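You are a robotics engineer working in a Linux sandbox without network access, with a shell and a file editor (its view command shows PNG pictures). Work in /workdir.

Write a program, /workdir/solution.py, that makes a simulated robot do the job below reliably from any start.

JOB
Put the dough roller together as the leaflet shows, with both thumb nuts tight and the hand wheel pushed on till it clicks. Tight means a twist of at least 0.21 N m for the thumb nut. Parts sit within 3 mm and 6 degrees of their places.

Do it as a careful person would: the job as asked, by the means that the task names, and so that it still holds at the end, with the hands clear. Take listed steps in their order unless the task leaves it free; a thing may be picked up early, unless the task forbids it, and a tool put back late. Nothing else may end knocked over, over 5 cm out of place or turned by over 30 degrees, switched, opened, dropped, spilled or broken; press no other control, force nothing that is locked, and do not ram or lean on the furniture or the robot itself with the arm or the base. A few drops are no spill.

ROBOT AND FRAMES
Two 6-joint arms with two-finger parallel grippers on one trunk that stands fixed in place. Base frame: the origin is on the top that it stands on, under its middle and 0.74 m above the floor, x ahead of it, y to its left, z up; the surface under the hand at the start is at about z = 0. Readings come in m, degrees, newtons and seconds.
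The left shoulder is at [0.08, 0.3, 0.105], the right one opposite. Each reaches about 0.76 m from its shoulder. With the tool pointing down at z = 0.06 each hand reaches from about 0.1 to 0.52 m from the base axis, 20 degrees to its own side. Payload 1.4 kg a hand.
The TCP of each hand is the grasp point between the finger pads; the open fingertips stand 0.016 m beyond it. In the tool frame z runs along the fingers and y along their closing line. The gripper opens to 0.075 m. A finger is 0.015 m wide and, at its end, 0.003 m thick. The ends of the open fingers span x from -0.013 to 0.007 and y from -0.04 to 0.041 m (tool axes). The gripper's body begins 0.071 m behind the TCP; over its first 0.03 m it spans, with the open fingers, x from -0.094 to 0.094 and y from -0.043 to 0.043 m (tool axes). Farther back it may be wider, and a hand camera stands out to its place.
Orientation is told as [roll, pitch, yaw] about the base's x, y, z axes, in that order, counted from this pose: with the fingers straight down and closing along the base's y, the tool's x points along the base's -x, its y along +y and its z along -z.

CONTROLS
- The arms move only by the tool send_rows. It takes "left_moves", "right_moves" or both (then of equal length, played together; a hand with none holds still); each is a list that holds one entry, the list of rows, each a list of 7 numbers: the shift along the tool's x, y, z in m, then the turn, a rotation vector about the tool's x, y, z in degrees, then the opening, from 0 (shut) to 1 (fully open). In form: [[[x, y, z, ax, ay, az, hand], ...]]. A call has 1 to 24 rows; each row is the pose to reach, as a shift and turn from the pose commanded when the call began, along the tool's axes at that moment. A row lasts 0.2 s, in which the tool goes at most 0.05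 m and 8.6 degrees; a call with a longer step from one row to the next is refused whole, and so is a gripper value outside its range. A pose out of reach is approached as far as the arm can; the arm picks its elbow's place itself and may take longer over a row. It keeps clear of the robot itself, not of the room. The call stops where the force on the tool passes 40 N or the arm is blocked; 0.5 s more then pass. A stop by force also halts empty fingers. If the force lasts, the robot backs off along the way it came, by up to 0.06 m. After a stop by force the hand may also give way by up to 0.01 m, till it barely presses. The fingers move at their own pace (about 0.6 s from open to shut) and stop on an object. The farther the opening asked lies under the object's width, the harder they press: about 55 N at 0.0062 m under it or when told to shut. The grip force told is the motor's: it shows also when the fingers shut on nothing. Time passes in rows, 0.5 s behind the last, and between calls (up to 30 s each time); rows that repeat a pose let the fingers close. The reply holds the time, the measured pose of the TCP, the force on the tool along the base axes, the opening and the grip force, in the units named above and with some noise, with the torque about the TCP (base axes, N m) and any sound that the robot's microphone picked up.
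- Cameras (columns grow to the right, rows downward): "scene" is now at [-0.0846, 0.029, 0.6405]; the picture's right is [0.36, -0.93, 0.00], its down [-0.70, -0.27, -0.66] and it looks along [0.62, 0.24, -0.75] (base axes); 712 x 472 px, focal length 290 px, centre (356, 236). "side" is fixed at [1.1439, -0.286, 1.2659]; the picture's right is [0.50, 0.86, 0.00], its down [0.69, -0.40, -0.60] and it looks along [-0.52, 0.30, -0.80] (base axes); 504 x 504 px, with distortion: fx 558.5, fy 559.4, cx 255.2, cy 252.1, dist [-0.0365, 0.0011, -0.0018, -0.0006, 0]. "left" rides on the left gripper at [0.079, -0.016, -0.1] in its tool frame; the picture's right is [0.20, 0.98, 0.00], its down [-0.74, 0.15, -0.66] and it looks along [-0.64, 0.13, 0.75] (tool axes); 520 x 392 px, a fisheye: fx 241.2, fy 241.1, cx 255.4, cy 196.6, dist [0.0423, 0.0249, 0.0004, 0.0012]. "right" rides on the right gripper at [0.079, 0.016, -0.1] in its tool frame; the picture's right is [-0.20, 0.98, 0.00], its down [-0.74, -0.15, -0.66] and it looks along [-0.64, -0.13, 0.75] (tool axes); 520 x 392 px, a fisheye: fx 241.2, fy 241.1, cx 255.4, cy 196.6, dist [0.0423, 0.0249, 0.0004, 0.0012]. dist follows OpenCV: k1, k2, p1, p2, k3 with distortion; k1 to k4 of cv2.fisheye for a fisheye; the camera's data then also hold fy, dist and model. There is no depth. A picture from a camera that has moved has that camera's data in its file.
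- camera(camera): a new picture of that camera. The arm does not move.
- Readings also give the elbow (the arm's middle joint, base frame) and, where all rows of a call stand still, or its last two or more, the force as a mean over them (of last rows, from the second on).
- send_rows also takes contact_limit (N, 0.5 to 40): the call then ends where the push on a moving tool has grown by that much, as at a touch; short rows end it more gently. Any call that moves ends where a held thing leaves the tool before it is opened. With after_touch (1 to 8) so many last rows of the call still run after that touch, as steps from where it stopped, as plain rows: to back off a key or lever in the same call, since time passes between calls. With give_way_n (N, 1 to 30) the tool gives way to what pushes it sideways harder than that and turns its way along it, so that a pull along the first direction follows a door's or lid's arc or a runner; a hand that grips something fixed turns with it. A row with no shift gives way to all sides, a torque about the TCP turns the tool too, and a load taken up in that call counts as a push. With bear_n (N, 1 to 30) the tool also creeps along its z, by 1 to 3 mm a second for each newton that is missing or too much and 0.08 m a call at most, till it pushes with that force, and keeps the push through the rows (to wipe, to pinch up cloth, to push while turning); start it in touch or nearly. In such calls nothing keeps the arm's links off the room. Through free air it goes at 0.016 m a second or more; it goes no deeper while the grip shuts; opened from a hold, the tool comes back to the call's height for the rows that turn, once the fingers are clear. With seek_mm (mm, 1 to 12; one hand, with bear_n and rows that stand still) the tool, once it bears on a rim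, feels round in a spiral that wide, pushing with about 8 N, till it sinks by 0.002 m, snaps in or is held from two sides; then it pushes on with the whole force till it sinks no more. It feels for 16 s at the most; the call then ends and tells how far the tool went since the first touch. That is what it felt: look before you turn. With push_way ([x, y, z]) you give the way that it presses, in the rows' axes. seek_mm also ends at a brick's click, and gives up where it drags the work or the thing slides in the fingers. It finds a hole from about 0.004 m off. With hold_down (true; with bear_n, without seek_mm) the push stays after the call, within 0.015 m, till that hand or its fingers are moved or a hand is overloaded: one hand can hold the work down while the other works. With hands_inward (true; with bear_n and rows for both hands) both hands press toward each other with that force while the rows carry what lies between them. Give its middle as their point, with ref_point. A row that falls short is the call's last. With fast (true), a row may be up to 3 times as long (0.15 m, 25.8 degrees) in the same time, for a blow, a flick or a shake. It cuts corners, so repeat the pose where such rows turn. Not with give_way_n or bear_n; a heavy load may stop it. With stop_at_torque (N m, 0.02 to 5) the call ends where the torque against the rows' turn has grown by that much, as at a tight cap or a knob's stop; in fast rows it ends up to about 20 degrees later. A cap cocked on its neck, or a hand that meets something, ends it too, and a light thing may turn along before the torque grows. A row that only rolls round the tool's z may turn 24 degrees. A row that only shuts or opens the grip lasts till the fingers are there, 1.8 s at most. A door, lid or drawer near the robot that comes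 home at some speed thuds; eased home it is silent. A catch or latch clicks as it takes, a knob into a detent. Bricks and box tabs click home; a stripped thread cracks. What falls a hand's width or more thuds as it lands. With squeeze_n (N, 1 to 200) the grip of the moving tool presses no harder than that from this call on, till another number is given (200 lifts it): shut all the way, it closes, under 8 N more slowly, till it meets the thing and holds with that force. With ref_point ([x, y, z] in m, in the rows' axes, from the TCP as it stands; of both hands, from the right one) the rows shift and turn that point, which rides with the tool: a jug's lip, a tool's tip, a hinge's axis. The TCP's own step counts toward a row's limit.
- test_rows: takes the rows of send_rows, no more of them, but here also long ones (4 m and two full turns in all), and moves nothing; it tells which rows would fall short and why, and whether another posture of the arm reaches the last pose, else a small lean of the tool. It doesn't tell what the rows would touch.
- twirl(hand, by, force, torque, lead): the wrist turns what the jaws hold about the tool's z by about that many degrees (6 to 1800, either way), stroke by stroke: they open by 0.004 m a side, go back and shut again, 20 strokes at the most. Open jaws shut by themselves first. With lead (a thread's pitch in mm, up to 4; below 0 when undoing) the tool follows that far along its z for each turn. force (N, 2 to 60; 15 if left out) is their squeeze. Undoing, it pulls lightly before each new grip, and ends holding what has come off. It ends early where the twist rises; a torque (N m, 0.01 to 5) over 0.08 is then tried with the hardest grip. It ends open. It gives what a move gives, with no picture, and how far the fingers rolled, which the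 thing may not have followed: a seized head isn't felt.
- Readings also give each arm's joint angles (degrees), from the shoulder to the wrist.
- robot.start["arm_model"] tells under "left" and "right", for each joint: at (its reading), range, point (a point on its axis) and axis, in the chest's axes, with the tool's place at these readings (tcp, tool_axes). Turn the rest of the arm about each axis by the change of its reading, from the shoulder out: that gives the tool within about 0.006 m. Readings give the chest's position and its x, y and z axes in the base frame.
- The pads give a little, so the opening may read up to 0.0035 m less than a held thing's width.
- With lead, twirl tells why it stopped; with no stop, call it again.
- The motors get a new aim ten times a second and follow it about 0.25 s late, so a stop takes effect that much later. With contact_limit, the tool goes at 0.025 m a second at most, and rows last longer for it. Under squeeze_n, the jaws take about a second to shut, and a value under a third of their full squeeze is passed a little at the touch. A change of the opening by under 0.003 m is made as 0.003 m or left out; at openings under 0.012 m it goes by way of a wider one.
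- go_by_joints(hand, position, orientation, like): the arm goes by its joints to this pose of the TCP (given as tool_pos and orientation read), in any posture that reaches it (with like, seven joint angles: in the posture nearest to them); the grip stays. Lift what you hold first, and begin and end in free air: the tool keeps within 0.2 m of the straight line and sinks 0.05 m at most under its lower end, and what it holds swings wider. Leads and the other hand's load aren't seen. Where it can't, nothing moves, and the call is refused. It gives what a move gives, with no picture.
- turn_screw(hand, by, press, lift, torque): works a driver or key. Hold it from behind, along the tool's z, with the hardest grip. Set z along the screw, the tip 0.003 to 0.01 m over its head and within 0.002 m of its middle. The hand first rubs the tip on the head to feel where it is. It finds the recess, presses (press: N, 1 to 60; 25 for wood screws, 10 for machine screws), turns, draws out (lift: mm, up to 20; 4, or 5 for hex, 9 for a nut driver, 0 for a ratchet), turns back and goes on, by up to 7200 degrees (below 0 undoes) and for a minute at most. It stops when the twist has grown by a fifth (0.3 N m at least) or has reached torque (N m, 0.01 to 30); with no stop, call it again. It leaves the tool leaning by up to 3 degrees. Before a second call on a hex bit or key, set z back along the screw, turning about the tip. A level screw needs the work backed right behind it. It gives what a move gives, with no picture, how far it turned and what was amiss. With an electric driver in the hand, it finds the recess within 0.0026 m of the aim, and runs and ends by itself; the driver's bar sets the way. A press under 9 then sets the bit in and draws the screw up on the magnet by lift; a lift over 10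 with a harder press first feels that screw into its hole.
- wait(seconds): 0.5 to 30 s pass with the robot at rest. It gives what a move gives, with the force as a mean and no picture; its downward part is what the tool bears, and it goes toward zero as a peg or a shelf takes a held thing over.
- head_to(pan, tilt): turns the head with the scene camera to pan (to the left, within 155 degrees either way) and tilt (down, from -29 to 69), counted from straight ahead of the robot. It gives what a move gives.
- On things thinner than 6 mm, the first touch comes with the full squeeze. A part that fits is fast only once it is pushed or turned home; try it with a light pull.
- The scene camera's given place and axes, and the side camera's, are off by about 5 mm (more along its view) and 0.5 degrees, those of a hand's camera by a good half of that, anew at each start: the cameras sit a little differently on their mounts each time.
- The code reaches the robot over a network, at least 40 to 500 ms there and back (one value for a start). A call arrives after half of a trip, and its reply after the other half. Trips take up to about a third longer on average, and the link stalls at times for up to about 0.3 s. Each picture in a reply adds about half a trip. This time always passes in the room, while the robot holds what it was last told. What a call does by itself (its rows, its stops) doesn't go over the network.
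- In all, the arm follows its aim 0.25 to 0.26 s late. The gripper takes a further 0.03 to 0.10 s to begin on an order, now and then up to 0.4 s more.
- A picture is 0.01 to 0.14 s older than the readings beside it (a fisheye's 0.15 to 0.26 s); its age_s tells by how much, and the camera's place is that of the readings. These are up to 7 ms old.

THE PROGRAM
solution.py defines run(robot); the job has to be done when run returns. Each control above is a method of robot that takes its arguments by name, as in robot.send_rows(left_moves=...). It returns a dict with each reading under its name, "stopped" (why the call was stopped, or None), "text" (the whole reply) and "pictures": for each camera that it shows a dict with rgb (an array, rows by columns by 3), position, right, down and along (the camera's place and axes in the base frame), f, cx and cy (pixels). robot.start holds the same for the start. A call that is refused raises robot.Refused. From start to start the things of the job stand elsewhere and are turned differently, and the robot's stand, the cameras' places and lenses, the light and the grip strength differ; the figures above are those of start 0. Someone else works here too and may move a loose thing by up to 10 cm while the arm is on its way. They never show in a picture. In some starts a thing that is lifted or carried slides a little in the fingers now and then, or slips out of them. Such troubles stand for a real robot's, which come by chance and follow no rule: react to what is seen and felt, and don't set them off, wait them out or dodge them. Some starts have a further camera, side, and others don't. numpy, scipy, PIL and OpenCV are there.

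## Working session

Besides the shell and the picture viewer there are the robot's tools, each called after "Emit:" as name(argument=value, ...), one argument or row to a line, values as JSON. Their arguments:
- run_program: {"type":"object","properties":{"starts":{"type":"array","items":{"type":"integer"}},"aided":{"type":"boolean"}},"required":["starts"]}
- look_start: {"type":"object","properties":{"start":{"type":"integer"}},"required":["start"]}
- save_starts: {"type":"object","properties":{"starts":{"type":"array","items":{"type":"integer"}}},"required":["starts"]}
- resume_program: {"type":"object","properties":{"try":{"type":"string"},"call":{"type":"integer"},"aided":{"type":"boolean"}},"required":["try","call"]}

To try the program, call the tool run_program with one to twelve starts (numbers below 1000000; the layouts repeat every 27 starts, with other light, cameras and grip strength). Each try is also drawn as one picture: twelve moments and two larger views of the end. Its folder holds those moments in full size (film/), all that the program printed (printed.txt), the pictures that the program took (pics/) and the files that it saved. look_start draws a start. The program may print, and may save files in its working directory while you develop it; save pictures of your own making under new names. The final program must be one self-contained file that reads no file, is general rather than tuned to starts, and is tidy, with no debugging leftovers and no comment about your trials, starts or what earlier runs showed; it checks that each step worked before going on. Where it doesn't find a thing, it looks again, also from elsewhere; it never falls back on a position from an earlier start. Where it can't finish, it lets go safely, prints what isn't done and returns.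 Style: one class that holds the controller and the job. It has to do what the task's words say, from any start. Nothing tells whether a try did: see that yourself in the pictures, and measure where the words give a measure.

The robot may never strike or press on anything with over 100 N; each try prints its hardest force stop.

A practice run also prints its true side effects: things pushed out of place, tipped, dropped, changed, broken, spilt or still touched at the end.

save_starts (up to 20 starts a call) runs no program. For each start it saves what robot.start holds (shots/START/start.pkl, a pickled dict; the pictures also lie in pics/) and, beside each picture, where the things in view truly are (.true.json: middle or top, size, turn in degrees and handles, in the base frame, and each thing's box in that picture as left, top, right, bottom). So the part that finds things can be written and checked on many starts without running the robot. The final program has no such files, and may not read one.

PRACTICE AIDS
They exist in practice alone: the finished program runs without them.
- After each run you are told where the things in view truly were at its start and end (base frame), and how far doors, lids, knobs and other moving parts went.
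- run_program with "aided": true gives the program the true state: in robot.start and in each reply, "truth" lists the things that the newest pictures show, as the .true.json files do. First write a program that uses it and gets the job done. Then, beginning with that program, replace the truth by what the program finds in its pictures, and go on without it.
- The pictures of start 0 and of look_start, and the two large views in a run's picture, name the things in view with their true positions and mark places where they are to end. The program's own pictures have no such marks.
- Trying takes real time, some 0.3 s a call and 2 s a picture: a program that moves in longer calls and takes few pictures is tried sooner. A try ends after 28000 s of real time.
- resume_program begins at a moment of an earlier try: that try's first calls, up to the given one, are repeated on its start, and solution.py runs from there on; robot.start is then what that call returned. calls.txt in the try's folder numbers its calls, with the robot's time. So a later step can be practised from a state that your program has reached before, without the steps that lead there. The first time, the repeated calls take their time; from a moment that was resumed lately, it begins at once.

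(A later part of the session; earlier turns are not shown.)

```bash
cd /workdir && cat src/h_work.py; cat dev/build.py
```

```text
    # ------------------------------------------------------------ taking a part and putting it down

    def holding(self, arm):
        """Whether the fingers still have their part. One that is lost will be sought anew."""
        if arm.held and abs(arm.width - HANDLING[arm.held.kind].width) > 0.006:
            self.forget(arm.held)
            arm.held = None
        return arm.held is not None

    def pick(self, plan):
        arm, thing, kind, expected = plan.arm, plan.thing, plan.thing.kind, plan.thing.pose
        arm.opening = FULL_OPENING
        self.travel(arm, self.posture(arm, shift(0.05 * Z) @ expected @ plan.grasp))
        view = self.look(arm)
        if not self.confirm(arm, view, thing):
            self.survey(view, expected[:3, 3], 0.15)
            return False
        grasp = thing.pose @ plan.grasp
        width = min(HANDLING[kind].width + 0.02, FULL_OPENING)
        if thing.kind != kind or not np.isfinite(self.merit(arm, grasp[None], width, thing)[0]):
            return False
        arm.opening = width
        for height, slack in ((0.02, 8), (0, 2)):
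            self.glide(arm, shift(height * Z) @ grasp)
            self.trim(arm, shift(height * Z) @ grasp, TIP, variance(2.5, 2.5, slack, 1.5, 1.5, 2), 2)
        self.set_fingers(arm, 0)
        thing.grip = inv(plan.grasp @ twist(gap(np.eye(4), inv(grasp) @ self.tool(arm)) * [1, 0, 1, 0, 1, 0]))
        arm.held = thing
        self.holding(arm)
        self.rise(arm, 0.05)
        return self.holding(arm)

    def let_go(self, arm, way=Z):
        """Opens the fingers a little, and draws them off the part."""
        thing, arm.held = arm.held, None
        thing.pose = self.tool(arm) @ thing.grip
        self.relax(arm)
        self.set_fingers(arm, HANDLING[thing.kind].width + 0.007)
        closing = self.tool(arm)[:3, 1]
        self.rise(arm, 0.05, unit(way - closing * (way @ closing)))

    def put_down(self, arm, stop):
        thing = arm.held
        self.travel(arm, self.posture(arm, shift(0.04 * Z) @ stop @ inv(thing.grip)))
        if self.holding(arm):
            self.sight_held(arm, self.look(arm))
            for height in (0.012, -0.012):
                self.glide(arm, shift(height * Z) @ stop @ inv(thing.grip), 0.2, free=False)
            self.let_go(arm)
            thing.pose = planar(*thing.pose[:2, 3], yaw_of(thing.pose))

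    # ------------------------------------------------------------ putting a part in

    def tool_at(self, arm, seat, height):
        """Where the tool is when its part is that far from a seat."""
        return arm.frame @ shift(height * HANDLING[arm.held.kind].way) @ seat @ inv(arm.held.grip)

    def height(self, arm, seat):
        return (inv(arm.frame) @ self.tool(arm) @ arm.held.grip - seat)[:3, 3] @ HANDLING[arm.held.kind].way

    def swung(self, arm, q, height):
        """A posture raised by the shoulder alone, which leaves all other joints where friction holds them."""
        return q + LIFT * height / (self.motion(arm, (self.tool(arm, q) @ arm.held.grip)[:3, 3], q)[2] @ LIFT)

    def line_up(self, arm, seat):
        """Brings the held part right above where it engages, by sight."""
        how = HANDLING[arm.held.kind]
        for _ in range(4):
            view = self.look(arm)
            if not self.holding(arm):
                return False
            self.sight_held(arm, view)
            self.sight_frame(arm, view)
            entry = self.posture(arm, self.tool_at(arm, seat, how.entry))
            if np.isnan(entry).any():
                return False
            hover = self.tool(arm, self.swung(arm, entry, 0.006)) if how.way[2] else self.tool_at(arm, seat, how.entry + 0.005)
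            if self.height(arm, seat) > how.entry + 0.015:
                self.glide(arm, hover)
            elif not self.trim(arm, hover, arm.held.grip[:3, 3], how.tolerance):
                break
        return True

    def let_down(self, arm, seat):
        """Lowers the part to where it may be let go. False if it doesn't go in."""
        how = HANDLING[arm.held.kind]
        depth = how.entry - 0.008 - self.height(arm, seat)
        if how.way[2]:
            self.follow(arm, [self.swung(arm, arm.q, depth)], 0.15, free=False)
        else:
            self.glide(arm, shift((depth - 0.004) * arm.frame[:3, :3] @ how.way) @ self.tool(arm), 0.15, free=False)
        if arm.held.kind == "nut":
            return True
        if self.height(arm, seat) > how.entry - 0.004:
            return False
        fall = self.release(arm, arm.held, seat[None], inv(arm.held.grip)[None])[0][0]
        self.glide(arm, self.tool_at(arm, seat, fall if fall else -0.005), 0.2, free=False)
        return self.height(arm, seat) < fall + 0.0045

    def inspect(self, arm, thing):
        """How far a fitted part is from its seat, by sight; None if it isn't seen there."""
        view = self.look(arm)
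        self.sight_frame(arm, view)
        expected = inv(view.pose) @ arm.frame @ inv(self.frame) @ thing.pose
        found = fit(view, SHAPES[thing.kind], expected, variance(2, 3, 4, 3, 3, 2), self.screens(arm, view, thing.pose))
        return gap(view.pose @ expected, view.pose @ found.pose) if found.quality > 0.5 else None

    def put_in(self, arm, seat):
        thing = arm.held
        how = HANDLING[thing.kind]
        self.travel(arm, self.posture(arm, self.tool_at(arm, seat, how.above)))
        for nudge in (0, 0.0015, -0.0015, 0.003, -0.003):
            if not self.line_up(arm, shift(nudge * X) @ seat):
                return False
            if self.let_down(arm, seat):
                if thing.kind == "nut":
                    self.screw(arm, seat)
                if thing.kind == "wheel":
                    self.snap(arm, seat)
                self.let_go(arm, Z if how.way[2] else -self.tool(arm)[:3, 2])
                arm.opening = FULL_OPENING
                self.play(arm, [arm.aim] * 2)
                self.forget(thing)
                thing.pose = self.frame @ seat
                self.fitted.append(thing)
                self.inspect(arm, thing)
                return True
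            self.glide(arm, self.tool_at(arm, seat, how.entry + 0.008))
        raise Trouble(f"the {thing.kind} doesn't go in")

    def press(self, arm, force, point):
        rest, bend = self.rest(arm, arm.q), self.bend(arm, arm.q, force, point)
        bend += np.clip(bend, -0.7 * PLAY, 0.7 * PLAY)
        self.play(arm, [rest + bend] * 3, 0.3)
        say("press", force.round(1), globals()["force"](self, arm), np.degrees(arm.q - rest))
        self.relax(arm)

    def snap(self, arm, seat):
        for force in (5, 10, 15, 20, 25, 30):
            self.press(arm, force * arm.frame[:3, 1], (self.tool(arm) @ arm.held.grip)[:3, 3])
            view = self.look(arm)
            self.sight_held(arm, view)
            self.sight_frame(arm, view)
            say("wheel at", gap(arm.frame @ seat, self.tool(arm) @ arm.held.grip) * MMDEG)
            if any("click" in t for t in LOG.texts):
                break

    def stroke(self, arm, nut, stud):
        best = []
        for lean in range(0, 51, 5):
            grasps = holds([(0, 0, 7.5)], np.arange(180, -180, -7.5), [lean], 0)[0]
            fine = np.min([self.merit(arm, shift(h * Z) @ stud @ grasps, 0.046, nut) for h in (0, 0.018)], 0) > -0.8
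            for run in np.split(np.arange(len(fine)), np.flatnonzero(np.diff(fine)) + 1):
                if fine[run[0]] and len(run) > len(best):
                    best = grasps[run]
        return best

    def screw(self, arm, seat):
        nut = arm.held
        stud = shift(seat[:3, 3])
        grasps = self.stroke(arm, nut, self.frame @ stud)
        say("stroke", len(grasps) * 7.5, grasps[0][:3, 2], np.degrees(self.posture(arm, self.frame @ stud @ grasps[[0, -1]])))
        dump(self, "screw")
        here = self.tool(arm) @ nut.grip
        tools = shift(here[:3, 3]) @ turned(Z, np.arange(-7.5, -121, -7.5)) @ shift(-here[:3, 3] - 0.003 * Z) @ self.tool(arm)
        tools = tools[np.cumprod(np.isfinite(self.merit(arm, tools, 0.034, nut))) > 0]
        say("first turn", len(tools) * 7.5)
        self.follow(arm, self.posture(arm, tools), free=False)
        say("nut at", gap(arm.frame @ seat, self.tool(arm) @ arm.held.grip) * MMDEG, force(self, arm))
        nut.pose, arm.held = self.tool(arm) @ nut.grip, None
        self.relax(arm)
        self.set_fingers(arm, 0.048)
        for k in range(8):
            centre = shift(nut.pose[:3, 3]) @ planar(0, 0, yaw_of(self.frame))
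            path = self.posture(arm, centre @ grasps)
            self.follow(arm, path[np.abs(path - arm.q).max(1).argmin()::-1])
            view = self.look(arm)
            self.sight_frame(arm, view)
            found = fit(view, SHAPES["nut"], inv(view.pose) @ centre, variance(3, 3, 3, 3, 3, 0.1), self.screens(arm, view, nut.pose), wide=True)
            overlay(view, SHAPES["nut"], found.pose, 1)
            say("nut seen q %.2f" % found.quality, gap(arm.frame @ stud, view.pose @ found.pose) * MMDEG, gap(centre, view.pose @ found.pose) * MMDEG)
            nut.pose = view.pose @ found.pose
            centre = shift(nut.pose[:3, 3]) @ planar(0, 0, yaw_of(self.frame))
            self.set_fingers(arm, 0.029)
            say("grip", force(self, arm), self.reply[arm.name + "_grip_force"])
            self.follow(arm, self.posture(arm, shift(-0.001 * Z) @ centre @ grasps[1:]), free=False)
            say("turned", gap(centre @ grasps[-1], self.tool(arm)) * MMDEG, force(self, arm), self.reply[arm.name + "_torque"])
            self.set_fingers(arm, 0.048)
        raise KeyboardInterrupt

    # ------------------------------------------------------------ the job

    def find_frame(self, picture):
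        view = self.scene_view(picture)
        for found in spot(view, "frame", np.array([0.38, 0.12]), 0.25, 2)[:1]:
            if found.quality > 0.65:
                self.frame = planar(*found.pose[:2, 3], wrap(yaw_of(found.pose), np.pi))
                self.fixtures = [(SHAPES["frame"], self.frame), (shape_of([rod(2, 0, 0, 45, 0, 650)], 0.05), np.eye(4))]

    def find_leaflet(self, view):
        for found in spot(view, "leaflet", apply(self.frame, [0.15, 0.15, 0]), 0.15, 3):
            if abs(wrap(yaw_of(found.pose) - yaw_of(self.frame))) < 0.5:
                self.fixtures.append((SHAPES["leaflet"], found.pose))
                return

    def get_ready(self):
        """Finds the frame, learns where the hands' cameras sit, and lifts the hands clear."""
        pictures = self.robot.start["pictures"]
        self.find_frame(pictures["scene"])
        for pan in (0, 40, -30):
            if self.frame is None:
                self.find_frame(self.look_round(pan, 50))
        if self.frame is None:
            raise Trouble("the roller's frame wasn't found")
        self.find_leaflet(self.scene_view(pictures["scene"]))
        for arm in self.arms:
            arm.mount, arm.frame = find_mount(view_of(pictures[arm.name]), arm.side, arm.width)[0], self.frame
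            self.sight_frame(arm, self.hand_view(arm, pictures[arm.name]))
            self.anchor(arm)
        self.search([kind for kind, _ in STEPS])

    def fit_part(self, kind, seat):
        for _ in range(10):
            if not any(t.kind == kind for t in self.things):
                self.search([kind])
            things = [t for t in self.things if t.kind == kind]
            gives = [self.giving(arm, things[0], seat) for arm in self.arms]
            plan = max((self.plan(thing, gives) for thing in things), key=lambda plan: plan.merit)
            if not np.isfinite(plan.merit):
                raise Trouble(f"the {kind} can't be reached")
            if not self.pick(plan):
                continue
            if plan.stop is not None:
                self.put_down(plan.arm, plan.stop)
            elif self.put_in(plan.arm, plan.seat):
                return
        raise Trouble(f"the {kind} couldn't be put in")

    def work(self):
        self.get_ready()
        for kind, seats in STEPS:
            for seat in seats[sum(t.kind == kind for t in self.fitted):]:
                self.fit_part(kind, seat)


def run(robot):
    Assembler(robot).work()
"""python3 dev/build.py [parts=N] [resume=state.pkl] [script=file] [v=1] | final"""
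import sys,glob,base64
o=dict(a.split('=') for a in sys.argv[1:] if '=' in a)
s=''.join(open(f).read() for f in sorted(glob.glob('/workdir/src/*.py')))
if 'final' not in sys.argv:
    s+=open('/workdir/dev/harness.py').read()
    s+='\nPARTS, VERBOSE, RESUME = %s, %s, %r\n'%(o.get('parts',99),o.get('v',0),base64.b64encode(open(glob.glob(o['resume'])[0],'rb').read()).decode() if 'resume' in o else None)
    import pickle
    only={}
    for item in o.get('only','').split(';'):
        if item:
            st,kinds=item.split(':');d=pickle.load(open(f'/workdir/shots/{st}/start.pkl','rb'))
            only[tuple(round(v,3) for v in d['left_tool_pos']+d['right_tool_pos'])]=kinds.split(',')
    s+='ONLY = %r\n'%only
    if 'script' in o: s+=open(o['script']).read()
compile(s,'s','exec');open('/workdir/solution.py','w').write(s)
```

```bash
cd /workdir && cat dev/harness.py; cat dev/log.sh; cat dev/fake.py; cat tmp/u15.py; ls runs | tail -30
```

```text
# ================= dev harness
import pickle, base64, time, traceback, functools
np.set_printoptions(suppress=True, linewidth=200, precision=2)
MMDEG = np.array([1e3] * 3 + [180 / np.pi] * 3)
LOG = Record(calls=0, depth=0, view=None, drawn=[], t0=time.time(), parts=0, A=None, extra=None, texts=[])
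COLS = [(0, 255, 0), (0, 255, 255), (255, 0, 255), (255, 255, 0)]


def say(*a):
    print("%4d" % LOG.calls + "  " * LOG.depth, *a, flush=True)


class Counted:
    def __init__(self, robot):
        self.r, self.start, self.Refused = robot, robot.start, robot.Refused

    def __getattr__(self, name):
        def call(**k):
            out = getattr(self.r, name)(**k)
            LOG.calls += 1
            if out.get("stopped"):
                say("STOPPED", name, out["stopped"])
            if "out of reach" in out.get("text", ""):
                say("REACH", [l for l in out["text"].splitlines() if "out of reach" in l])
            for l in out.get("text", "").splitlines():
                if l.strip() and "joints allow" not in l and "out of reach" not in l and not l.startswith(("clock", "left_", "right_", "chest", "head pan")) and name != "camera" and not out.get("stopped"):
                    say("TEXT", name, l[:200])
                    LOG.texts.append(l)
            return out
        return call


def overlay(view, shape, T, col):
    if LOG.view is not view.rgb:
        LOG.view, LOG.im = view.rgb, cv2.resize(view.rgb, None, fx=2, fy=2, interpolation=cv2.INTER_CUBIC)
    P = edges_in(view, shape, T)[0]
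    if len(P):
        for u in (project(view, apply(T, P)) + .5) * 2 - .5:
            cv2.circle(LOG.im, (int(round(u[0])), int(round(u[1]))), 0, COLS[col], -1)
    cv2.imwrite("o%04d.jpg" % LOG.calls, (LOG.im[::-1, ::-1] if view.fisheye else LOG.im)[..., ::-1], [1, 88])


def traced(name, before=None, after=None):
    f = getattr(Assembler, name)

    def g(self, *a, **k):
        memo = before(self, *a, **k) if before else None
        LOG.depth += 1
        try:
            out = f(self, *a, **k)
        finally:
            LOG.depth -= 1
        if after:
            after(self, out, memo, *a, **k)
        return out
    setattr(Assembler, name, g)


def dump(A, tag):
    kinds = {id(s): k for k, s in SHAPES.items()}
    d = {k: v for k, v in vars(A).items() if k not in ("robot", "reply", "fixtures", "get_ready")}
    d["fixtures"] = [(kinds.get(id(s)) or s, T) for s, T in A.fixtures]
    pickle.dump((LOG.calls, d, LOG.extra), open("s%04d_%s.pkl" % (LOG.calls, tag.replace(" ", "")), "wb"))


_fit = fit
def fit(*a, **k):
    LOG.fit = _fit(*a, **k)
    return LOG.fit


def force(A, arm):
    return "F %s w %.1f" % (np.round(A.reply[arm.name + "_ft_force"], 0), arm.width * 1e3)


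def a_sight(A, out, memo, arm, view, shape, T, doubt):
    kind = next((k for k, s in SHAPES.items() if s is shape), "?")
    say("sight", arm.name, kind, "q %.2f n %d" % (LOG.fit.quality, LOG.fit.support), None if out is None else gap(T, out) * MMDEG,
        "err", np.degrees(arm.error[:6]), arm.error[6:] * 1e3)
    overlay(view, shape, inv(view.pose) @ (T if out is None else out), 2 * (out is None))


def a_held(A, out, memo, arm, view):
    say("held", out, "q %.2f n %d" % (LOG.fit.quality, LOG.fit.support), gap(memo, arm.held.grip) * MMDEG)
    overlay(Record(**vars(view) | {"free": view.whole}), SHAPES[arm.held.kind], inv(arm.mount) @ arm.held.grip, 1)


DATA = []
def a_play(A, out, memo, arm, *a, **k):
    DATA.append((LOG.calls, arm.side, arm.held and arm.held.kind, arm.held and arm.held.grip, memo, arm.q, arm.aim, A.reply[arm.name + "_ft_force"], A.reply[arm.name + "_torque"]))
traced("play", lambda A, arm, *a, **k: arm.q, a_play)


def a_follow(A, out, memo, arm, path, *a, **k):
    if VERBOSE:
        say("follow", arm.name, len(path), "moved", np.degrees(path[-1] - memo), "miss", np.degrees(arm.q - path[-1]), force(A, arm))


def b_part(A, kind, seat):
    LOG.extra = None
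    dump(A, kind)
    if LOG.parts >= PARTS:
        raise KeyboardInterrupt
    LOG.parts += 1
    say("=====", kind, seat[:3, 3] * 1e3, "clock", A.reply["clock"], "real %.0f" % (time.time() - LOG.t0))


def b_pick(A, p):
    say("pick", p.arm.name, p.thing.kind, "at", p.thing.pose[:3, 3] * 1e3, "yaw %.0f" % np.degrees(yaw_of(p.thing.pose)), "merit %.2f" % p.merit,
        "z", p.grasp[:3, 2], "stop", None if p.stop is None else p.stop[:2, 3])


def b_put(A, arm, seat):
    LOG.extra = (arm.name, seat)
    dump(A, "put")
    say("put_in")


def a_down(A, out, memo, arm, seat):
    say("let_down", out, "at", gap(arm.frame @ seat, A.tool(arm) @ arm.held.grip) * MMDEG if arm.held else None, force(A, arm))


traced("sight", None, a_sight)
traced("sight_held", lambda A, arm, view: arm.held.grip, a_held)
traced("follow", lambda A, arm, *a, **k: arm.q, a_follow)
traced("fit_part", b_part)
traced("pick", b_pick, lambda A, out, m, p: say("picked", out, force(A, p.arm)))
traced("put_in", b_put, lambda A, out, m, *a: say("put", out))
def a_inspect(A, out, memo, arm, thing):
    say("inspect", thing.kind, "q %.2f n %d" % (LOG.fit.quality, LOG.fit.support), None if out is None else out * MMDEG)
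    overlay(LOG.last, SHAPES[thing.kind], LOG.fit.pose, 1)
traced("inspect", None, a_inspect)
traced("hand_view", None, lambda A, out, *a: setattr(LOG, "last", out))
traced("put_down", lambda A, *a: say("put_down"))
traced("let_go", lambda A, *a: say("let_go"))
traced("let_down", lambda A, arm, seat: say("let_down from", gap(arm.frame @ seat, A.tool(arm) @ arm.held.grip) * MMDEG), a_down)
traced("trim", lambda A, arm, T, point, *a: gap(A.tool(arm) @ shift(point), T @ shift(point)) * MMDEG,
       lambda A, out, m, arm, T, point, *a: say("trim", out, m, "->", gap(A.tool(arm) @ shift(point), T @ shift(point)) * MMDEG))
traced("route", None, lambda A, out, m, arm, goal: say("route", arm.name, len(out), "to", np.degrees(goal).round(0)))
traced("survey", None, lambda A, *a, **k: say("known", " ".join("%s(%d,%d)" % (t.kind[:5], *t.pose[:2, 3] * 1e3) for t in A.things)))


def dev_work(self):
    self.get_ready()
    for kind, seats in STEPS:
        if self.only is None or kind.split()[0] in self.only:
            for seat in seats[sum(t.kind == kind for t in self.fitted):]:
                self.fit_part(kind, seat)


def run(robot):
    A = LOG.A = Assembler(Counted(robot))
    A.only = None
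    if ONLY and "left_tool_pos" in robot.start:
        here = np.r_[robot.start["left_tool_pos"], robot.start["right_tool_pos"]]
        key = min(ONLY, key=lambda k: norm(here - k))
        A.only = ONLY[key]
        say("only", A.only)
    Assembler.work = dev_work
    try:
        if RESUME:
            LOG.calls, d, extra = pickle.loads(base64.b64decode(RESUME))
            d["fixtures"] = [(SHAPES[s] if isinstance(s, str) else s, T) for s, T in d["fixtures"]]
            vars(A).update(d)
            A.get_ready = lambda: None
            if "left_tool_pos" in robot.start:
                A.take(robot.start)
            else:
                A.take(A.robot.wait(seconds=0.5))
            script(A, extra)
        else:
            A.work()
    except KeyboardInterrupt:
        say("dev stop")
    except Exception:
        traceback.print_exc(file=__import__("sys").stdout)
    LOG.extra = None
    dump(A, "end")
    pickle.dump(DATA, open("data.pkl", "wb"))
    say("lead", [np.degrees(a.lead) for a in A.arms], "clock", A.reply["clock"], "real %.0f" % (time.time() - LOG.t0))


def script(A, extra):
    if extra:
        A.put_in(next(a for a in A.arms if a.name == extra[0]), extra[1])
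    A.work()
#!/bin/bash
# log.sh run [from] [to]
grep -v "joints allow" /workdir/runs/$1/printed.txt | sed 's/ err \[.*//; s/  */ /g' | awk -v a=${2:-0} -v b=${3:-99999} '($1+0>=a && $1+0<=b) || $1+0==0' | cut -c1-${4:-190}
exec(open('/workdir/dev/lib.py').read())
def reading(qs):
    d={'stopped':None}
    for (n,side),q in zip((('left',1),('right',-1)),qs):
        T=forward(side,q)[0];d[n+'_tool_pos']=T[:3,3];d[n+'_orientation']=Rotation.from_matrix(T[:3,:3]@DOWN).as_euler('xyz',degrees=True);d[n+'_width']=.075
    return d
PARK=[rad([135,10,75,70,0,0]),rad([-60,-10,85,70,0,0])]
def world(st):
    A=Assembler(Record(start=reading(PARK)));ps=[picture(f) for f in scenes(st)[-3:]]
    f=A.find_frame(ps[0]);vs=[A.scene_view(p) for p in ps];l=A.find_leaflet(vs[0])
    for v in (vs[1],vs[0],vs[2]): A.survey(v)
    return A,vs,f,l
def campose(p): return pose(rot(rotvec(np.array([p['right'],p['down'],p['along']]).T)),p['position'])
def replay010():
    d=pickle.load(open('/workdir/shots/0/start.pkl','rb'));A=Assembler(Record(start=d));A.find_frame(d['pictures']['scene'])
    for arm in A.arms:
        arm.told=inv(forward(arm.side,arm.q)[0])@campose(d['pictures'][arm.name]);arm.mount=find_mount(view_of(d['pictures'][arm.name]),arm.side,.075)[0]
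    return A
def shot(A,path,width):
    p=picture(path);arm=A.arms['right' in path];arm.q=inverse(arm.side,campose(p)@inv(arm.told));arm.width=width
    A.robot=Record(camera=lambda camera:{'pictures':{camera:p}});return arm,A.look(arm)
def state(f):
    A=Assembler(Record(start=reading(PARK)));n,d,extra=pickle.load(open(glob.glob(f)[0],'rb'))
    d["fixtures"] = [(SHAPES[s] if isinstance(s, str) else s, T) for s, T in d["fixtures"]];vars(A).update(d);return A,extra
exec(open('dev/fake.py').read())
def load(st):
    A=Assembler(Record(start=reading(PARK)));fr,fx,th=pickle.load(open(f'tmp/w{st}.pkl','rb'))
    A.frame=fr;A.fixtures=list(zip([SHAPES['frame'],shape_of([rod(2,0,0,45,0,650)],.05),SHAPES['leaflet']],fx));A.things=th
    for a in A.arms:a.frame=fr
    return A
def desc(kind,g):
    z=g[:3,2];return 'lean %d'%np.degrees(np.arccos(-z[2]))
if __name__=='__main__':
  for st in map(int,sys.argv[1:]):
    A=load(st);t0=time.time();out=[]
    for kind,seats in STEPS:
        for seat in seats:
            txt=kind[:5]+':'
            for k in range(4):
                things=[t for t in A.things if t.kind==kind]
                gives=[A.giving(a,things[0] if things else Record(kind=kind),seat) for a in A.arms]
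                if not things: txt+='?give%.1f'%max(g.max() for _,g in gives);A.fitted.append(Record(kind=kind,pose=A.frame@seat));break
                p=max((A.plan(t,gives) for t in things),key=lambda p:p.merit)
                txt+=p.arm.name[0].upper()+'%.1f'%p.merit
                if not np.isfinite(p.merit): txt+='(give%.1f take%.1f)'%(max(g.max() for _,g in gives),max(A.taking(a,p.thing,p.thing.pose).max() for a in A.arms))
                if p.stop is not None: p.thing.pose=p.stop;txt+='>';continue
                if np.isfinite(p.merit) and HANDLING[kind].fall: txt+='f%d'%(1e3*A.release(p.arm,p.thing,p.seat[None],p.grasp[None])[0][0])
                A.forget(p.thing);p.thing.pose=A.frame@seat;A.fitted.append(p.thing);break
            out.append(txt)
    print(st,'%.0fs'%(time.time()-t0),' '.join(out),flush=True)
008_start13
008_start14
008_start15
008_start16
008_start17
008_start18
008_start19
008_start20
008_start21
008_start22
008_start23
009_start24
009_start25
009_start26
010_start0
011_start0
012_start0
013_start0
014_start0
015_start0
016_start0
017_start0
018_start0
019_start0
020_start0
021_start0
022_start1
022_start3
022_start4
022_start5
```

```bash
cd /workdir && ls runs/022_start4 runs/022_start4/film | head -80; dev/log.sh 022_start4 | tail -120
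```

```text
runs/022_start4:
calls.txt
data.pkl
film
film.png
o0000.jpg
o0001.jpg
o0010.jpg
o0018.jpg
o0020.jpg
o0024.jpg
o0028.jpg
o0037.jpg
o0040.jpg
o0049.jpg
o0051.jpg
o0055.jpg
o0059.jpg
o0067.jpg
o0073.jpg
o0079.jpg
o0085.jpg
o0091.jpg
o0097.jpg
o0103.jpg
o0109.jpg
pics
printed.txt
s0008_bridge.pkl
s0016_put.pkl
s0037_nut.pkl
s0047_put.pkl
s0060_screw.pkl
s0112_end.pkl
solution.py

runs/022_start4/film:
00_0s.png
01_20s.png
02_30s.png
03_48s.png
04_68s.png
05_88s.png
06_100s.png
07_124s.png
08_153s.png
09_188s.png
10_217s.png
11_254s.png
 0 only ['bridge', 'nut']
 0 sight left frame q 0.73 n 1286 [-0.39 0.17 0.16 0.09 0. -0.02]
 1 sight right frame q 0.23 n 91 None
 2 route left 2 to [ 75. -15. 95. 82. 0. 0.]
 3 route right 1 to [-130. 20. 62. 80. 0. 0.]
 5 route left 1 to [145. 45. 25. 80. 0. 0.]
 8 known upper(356,483) drive(366,405) wheel(499,-153) plate(420,-19) plate(199,117) bridg(339,649) block(386,-354) block(101,66) beari(170,-174) beari(317,-108) cap(405,-165) cap(232,-136) 
 8 ===== bridge [ 0. 0. 135.9] clock 21.1 real 37
 8 pick left bridge at [339.74 649.74 0.94] yaw 73 merit -0.28 z [-0. -0.42 -0.91] stop None
 8 route left 1 to [ 67. 33. 81. 60. -24. -93.]
 10 sight left bridge q 0.82 n 627 [-4.05 5.36 0.9 0.44 0.62 0.18]
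 11 trim False [ 0.17 1.13 -3.66 -0.25 0.33 0.16] -> [ 0.17 1.13 -3.66 -0.25 0.33 0.16]
 14 trim True [-0.3 -1.12 -3.31 -0.67 0.27 -0.08] -> [ 0.11 -1.08 -1.94 -0.5 0.2 -0.1 ]
 16 picked True F [ 2. 6. -4.] w 21.7
 16 put_in
 16 route left 2 to [ 0. 11. 80. 84. -24. -90.]
 18 held True q 0.69 n 328 [ 2.54 0.33 1.01 -1.05 -1.65 0.32]
 18 sight left frame q 0.90 n 826 [ 0.68 -1.13 0.36 -0.01 -0.08 -0.08]
 20 held True q 0.74 n 341 [-1.68 0.06 5.01 4.16 3.44 1.31]
 20 sight left frame q 0.89 n 866 [ 0.87 0.17 0.35 0.03 -0.1 0.07]
 23 trim True [ 1.84 -0.22 7.11 2.06 4.65 -0.15] -> [-0.5 -1.6 2.34 -0.19 4.9 0.01]
 24 held True q 0.67 n 321 [-0.01 -0.09 0.55 0.13 -0.08 0.13]
 24 sight left frame q 0.89 n 854 [ 0.7 -0.39 0.35 0. -0.08 0.01]
 27 trim True [-0.56 -2.08 3.01 -0.28 5.05 0.01] -> [-0.28 -1.04 1.84 0.02 5.04 0.08]
 28 held True q 0.58 n 228 [-0.03 0.02 0.25 0.07 -0.02 -0.02]
 28 sight left frame q 0.87 n 839 [ 0.32 -0.55 0.36 -0.01 -0.04 -0.05]
 30 trim True [-0.51 -1.25 2.31 -0. 5.12 -0.04] -> [-0.33 0.08 0.68 0.3 5.29 -0.05]
 30 let_down from [-0.79 -0.07 28.61 -0.3 -6.39 0.05]
 32 let_down True at [-1.12 -1.43 0.19 -0.67 -0.29 0.25] F [-2. -2. -4.] w 21.7
 32 let_go
 37 sight left frame q 0.88 n 1000 [-0.99 -0.67 -0.24 -0.07 0.13 -0.02]
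 37 inspect bridge q 0.79 n 634 [ 0.78 -0.21 1.52 0.47 0.5 -0.14]
 37 put True
 37 ===== nut [ 28.3 116. 141.9] clock 81.5 real 157
 37 pick left nut at [576.08 45.39 -3.41] yaw -3 merit -0.35 z [ 0.54 0.2 -0.82] stop None
 37 route left 2 to [-32. 57. 35. 60. 27. -39.]
 40 sight left nut q 0.68 n 39 [ 3.03 3.15 2.49 -0.13 -0.29 -0.03]
 42 trim True [ 4.4 -0.52 10.81 -0.14 -1.61 0.43] -> [ 2.4 0.07 7.09 0.13 -1.02 0.34]
 45 trim True [-1.01 1.88 -2.56 0.52 0.23 0.21] -> [-1.87 0.99 -5.36 0.49 0.33 0.02]
 47 picked True F [-6. 4. -3.] w 29.7
 47 put_in
 47 route left 2 to [-0. -5. 93. 53. 4. -0.]
 49 held True q 0.67 n 41 [ 2.17 0.86 -7.4 2.28 0.06 2.19]
 49 sight left frame q 0.80 n 209 [ 2.33 0.47 -0.31 0.1 -0.11 0.08]
 51 held True q 0.78 n 50 [ 1.91 -0.71 -3.16 0.45 1.23 1.65]
 51 sight left frame q 0.88 n 469 [ 1.24 -0.7 0. -0.03 -0.02 -0.01]
 54 trim True [ 1.67 0.49 -1.82 -0.46 -1.53 1.59] -> [-0.67 0.15 0.93 -0.19 -1.74 0.53]
 55 held True q 0.80 n 50 [ 0.02 0.11 -0.07 0.06 1.3 -0.02]
 55 sight left frame q 0.90 n 434 [ 0.87 -0.39 -0.27 -0.01 -0.01 -0.02]
 58 trim True [-0.73 0.2 0.59 0.09 -3. 0.53] -> [-0.56 0.64 -0.93 -0.01 -2.71 0.77]
 59 held True q 0.84 n 53 [-0.02 0.17 0.11 -0.22 0.87 0.19]
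 59 sight left frame q 0.88 n 418 [ 0.79 -0.8 -0.13 -0.02 -0.03 -0.1 ]
 59 trim False [-0.41 -0.07 -0.77 -0.18 -3.64 0.69] -> [-0.41 -0.07 -0.77 -0.18 -3.64 0.69]
 59 let_down from [-0.63 0.11 24.06 0.15 2.61 -0.69]
 60 let_down True at [ 0.26 -0.02 17.06 0.04 4.1 -0.79] F [-4. 1. 1.] w 29.7
 60 stroke 67.5 [ 0.14 0.11 -0.98] [[ 1.69 18.32 72.84 77.51 7.71 -35.69]
 [ -0.38 18.35 72.88 75.64 -1.77 21.56]]
 60 first turn 90.0
 62 nut at [ -1.53 -0.27 16.3 2.3 3.38 -89.14] F [-2. -1. 1.] w 29.7
 67 sight left frame q 0.85 n 449 [-0.15 0.52 -0.61 0.05 0.06 0.18]
 67 nut seen q 0.53 [-0.33 0.56 15.82 -0.76 1.43 -0.19] [-0.1 2.07 -0.86 -0.71 1.49 -0. ]
 68 grip F [-2. -0. 0.] w 30.5 15.9
 69 turned [-1.81 -0.51 2.55 -0.45 0.12 0.3 ] F [ 7. -0. 7.] w 30.4 [-0.02, -0.02, 0.04]
 73 sight left frame q 0.87 n 438 [-0.57 0.27 -0.23 0.02 0.06 0.04]
 73 nut seen q 0.57 [ 0.79 0.98 13.84 0.49 0.55 -0.04] [ 1. 0.19 -1.66 0.51 0.61 -0. ]
 74 grip F [-1. -0. 0.] w 30.4 15.2
 75 turned [ 0.53 -2.2 2.83 -0.69 -0.44 0.1 ] F [2. 0. 4.] w 30.4 [0.04, 0.13, 0.02]
 79 sight left frame q 0.88 n 435 [-0.22 0.62 0.05 0.01 0.02 0.15]
 79 nut seen q 0.59 [ 1.34 1.64 12.95 0.34 1.21 -0.15] [ 0.57 1.09 -0.63 0.35 1.23 0. ]
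 80 grip F [ 4. -0. 2.] w 30.4 15.1
 81 turned [ 0.34 -2.55 1.72 -0.97 -0.34 0.23] F [ 0. -2. 2.] w 30.4 [0.17, 0.2, 0.08]
 85 sight left frame q 0.89 n 441 [-0.23 0.41 -0.25 0.05 0.04 0.14]
 85 nut seen q 0.60 [ 1.37 2.12 12.61 0.03 -0.19 -0.14] [ 0.1 0.15 -0.56 0.08 -0.14 0. ]
 86 grip F [-2. 1. -0.] w 30.4 15.8
 87 turned [ 0.29 -2.74 1.33 -0.93 -0.25 0.31] F [ 0. -2. 2.] w 30.4 [0.1, 0.13, 0.06]
 91 sight left frame q 0.87 n 411 [-0.35 0.11 0.01 0.01 0.03 0.06]
 91 nut seen q 0.58 [ 1.54 1.86 12.17 0.43 0.17 -0.06] [ 0.19 -0.49 -0.25 0.44 0.21 0. ]
 92 grip F [-0. 1. -1.] w 30.2 15.7
 93 turned [ 0.94 -2.65 1.03 -0.89 -0.39 0.02] F [ 1. -2. 1.] w 30.2 [0.16, 0.12, 0.04]
 97 sight left frame q 0.88 n 425 [-0.08 0.03 -0.03 -0.01 0. 0.11]
 97 nut seen q 0.51 [ 1.52 2.01 11.9 0.46 0.17 -0.11] [ 0.07 0.13 -0.35 0.45 0.17 0. ]
 98 grip F [ 1. -1. -0.] w 30.2 16.3
 99 turned [ 0.5 -2.68 0.93 -0.72 -0.24 0.01] F [-1. -1. 2.] w 30.4 [0.11, 0.07, 0.07]
 103 sight left frame q 0.90 n 440 [-0. 0.61 0.17 0.05 -0.01 0.18]
 103 nut seen q 0.60 [ 1.61 2.44 11.53 -0.49 -0.26 -0.18] [-0. 0.9 -0.05 -0.44 -0.27 -0. ]
 104 grip F [-2. -0. -0.] w 30.4 15.9
 105 turned [ 0.56 -3.38 0.08 -0.88 -0.08 0.05] F [ 2. -2. 2.] w 30.4 [0.06, 0.05, 0.06]
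 109 sight left frame q 0.89 n 421 [-0.13 0.42 0. 0.02 0.01 0.13]
 109 nut seen q 0.56 [ 1.74 2. 11.64 -0.14 0.55 -0.13] [ 0.15 -0.59 -0.11 -0.12 0.56 0. ]
 110 grip F [-3. 0. -1.] w 30.2 15.8
 111 turned [ 1.36 -3.05 -0.46 -0.95 -0.26 0.14] F [-1. -1. -0.] w 30.2 [0.17, 0.03, 0.05]
 112 dev stop
 112 lead [array([[-0.51, -1.64, -1.53, -1.49, -1.63, -0.8 ],
 [ 0.49, 1.43, 0.52, 1.18, 1.12, 0.81]]), array([[-0.48, -1.22, -0.92, -1.19, -1.04, -0.74],
 [ 0.51, 1.04, 1.04, 1.21, 1.13, 0.83]])] clock 254.1 real 478
```

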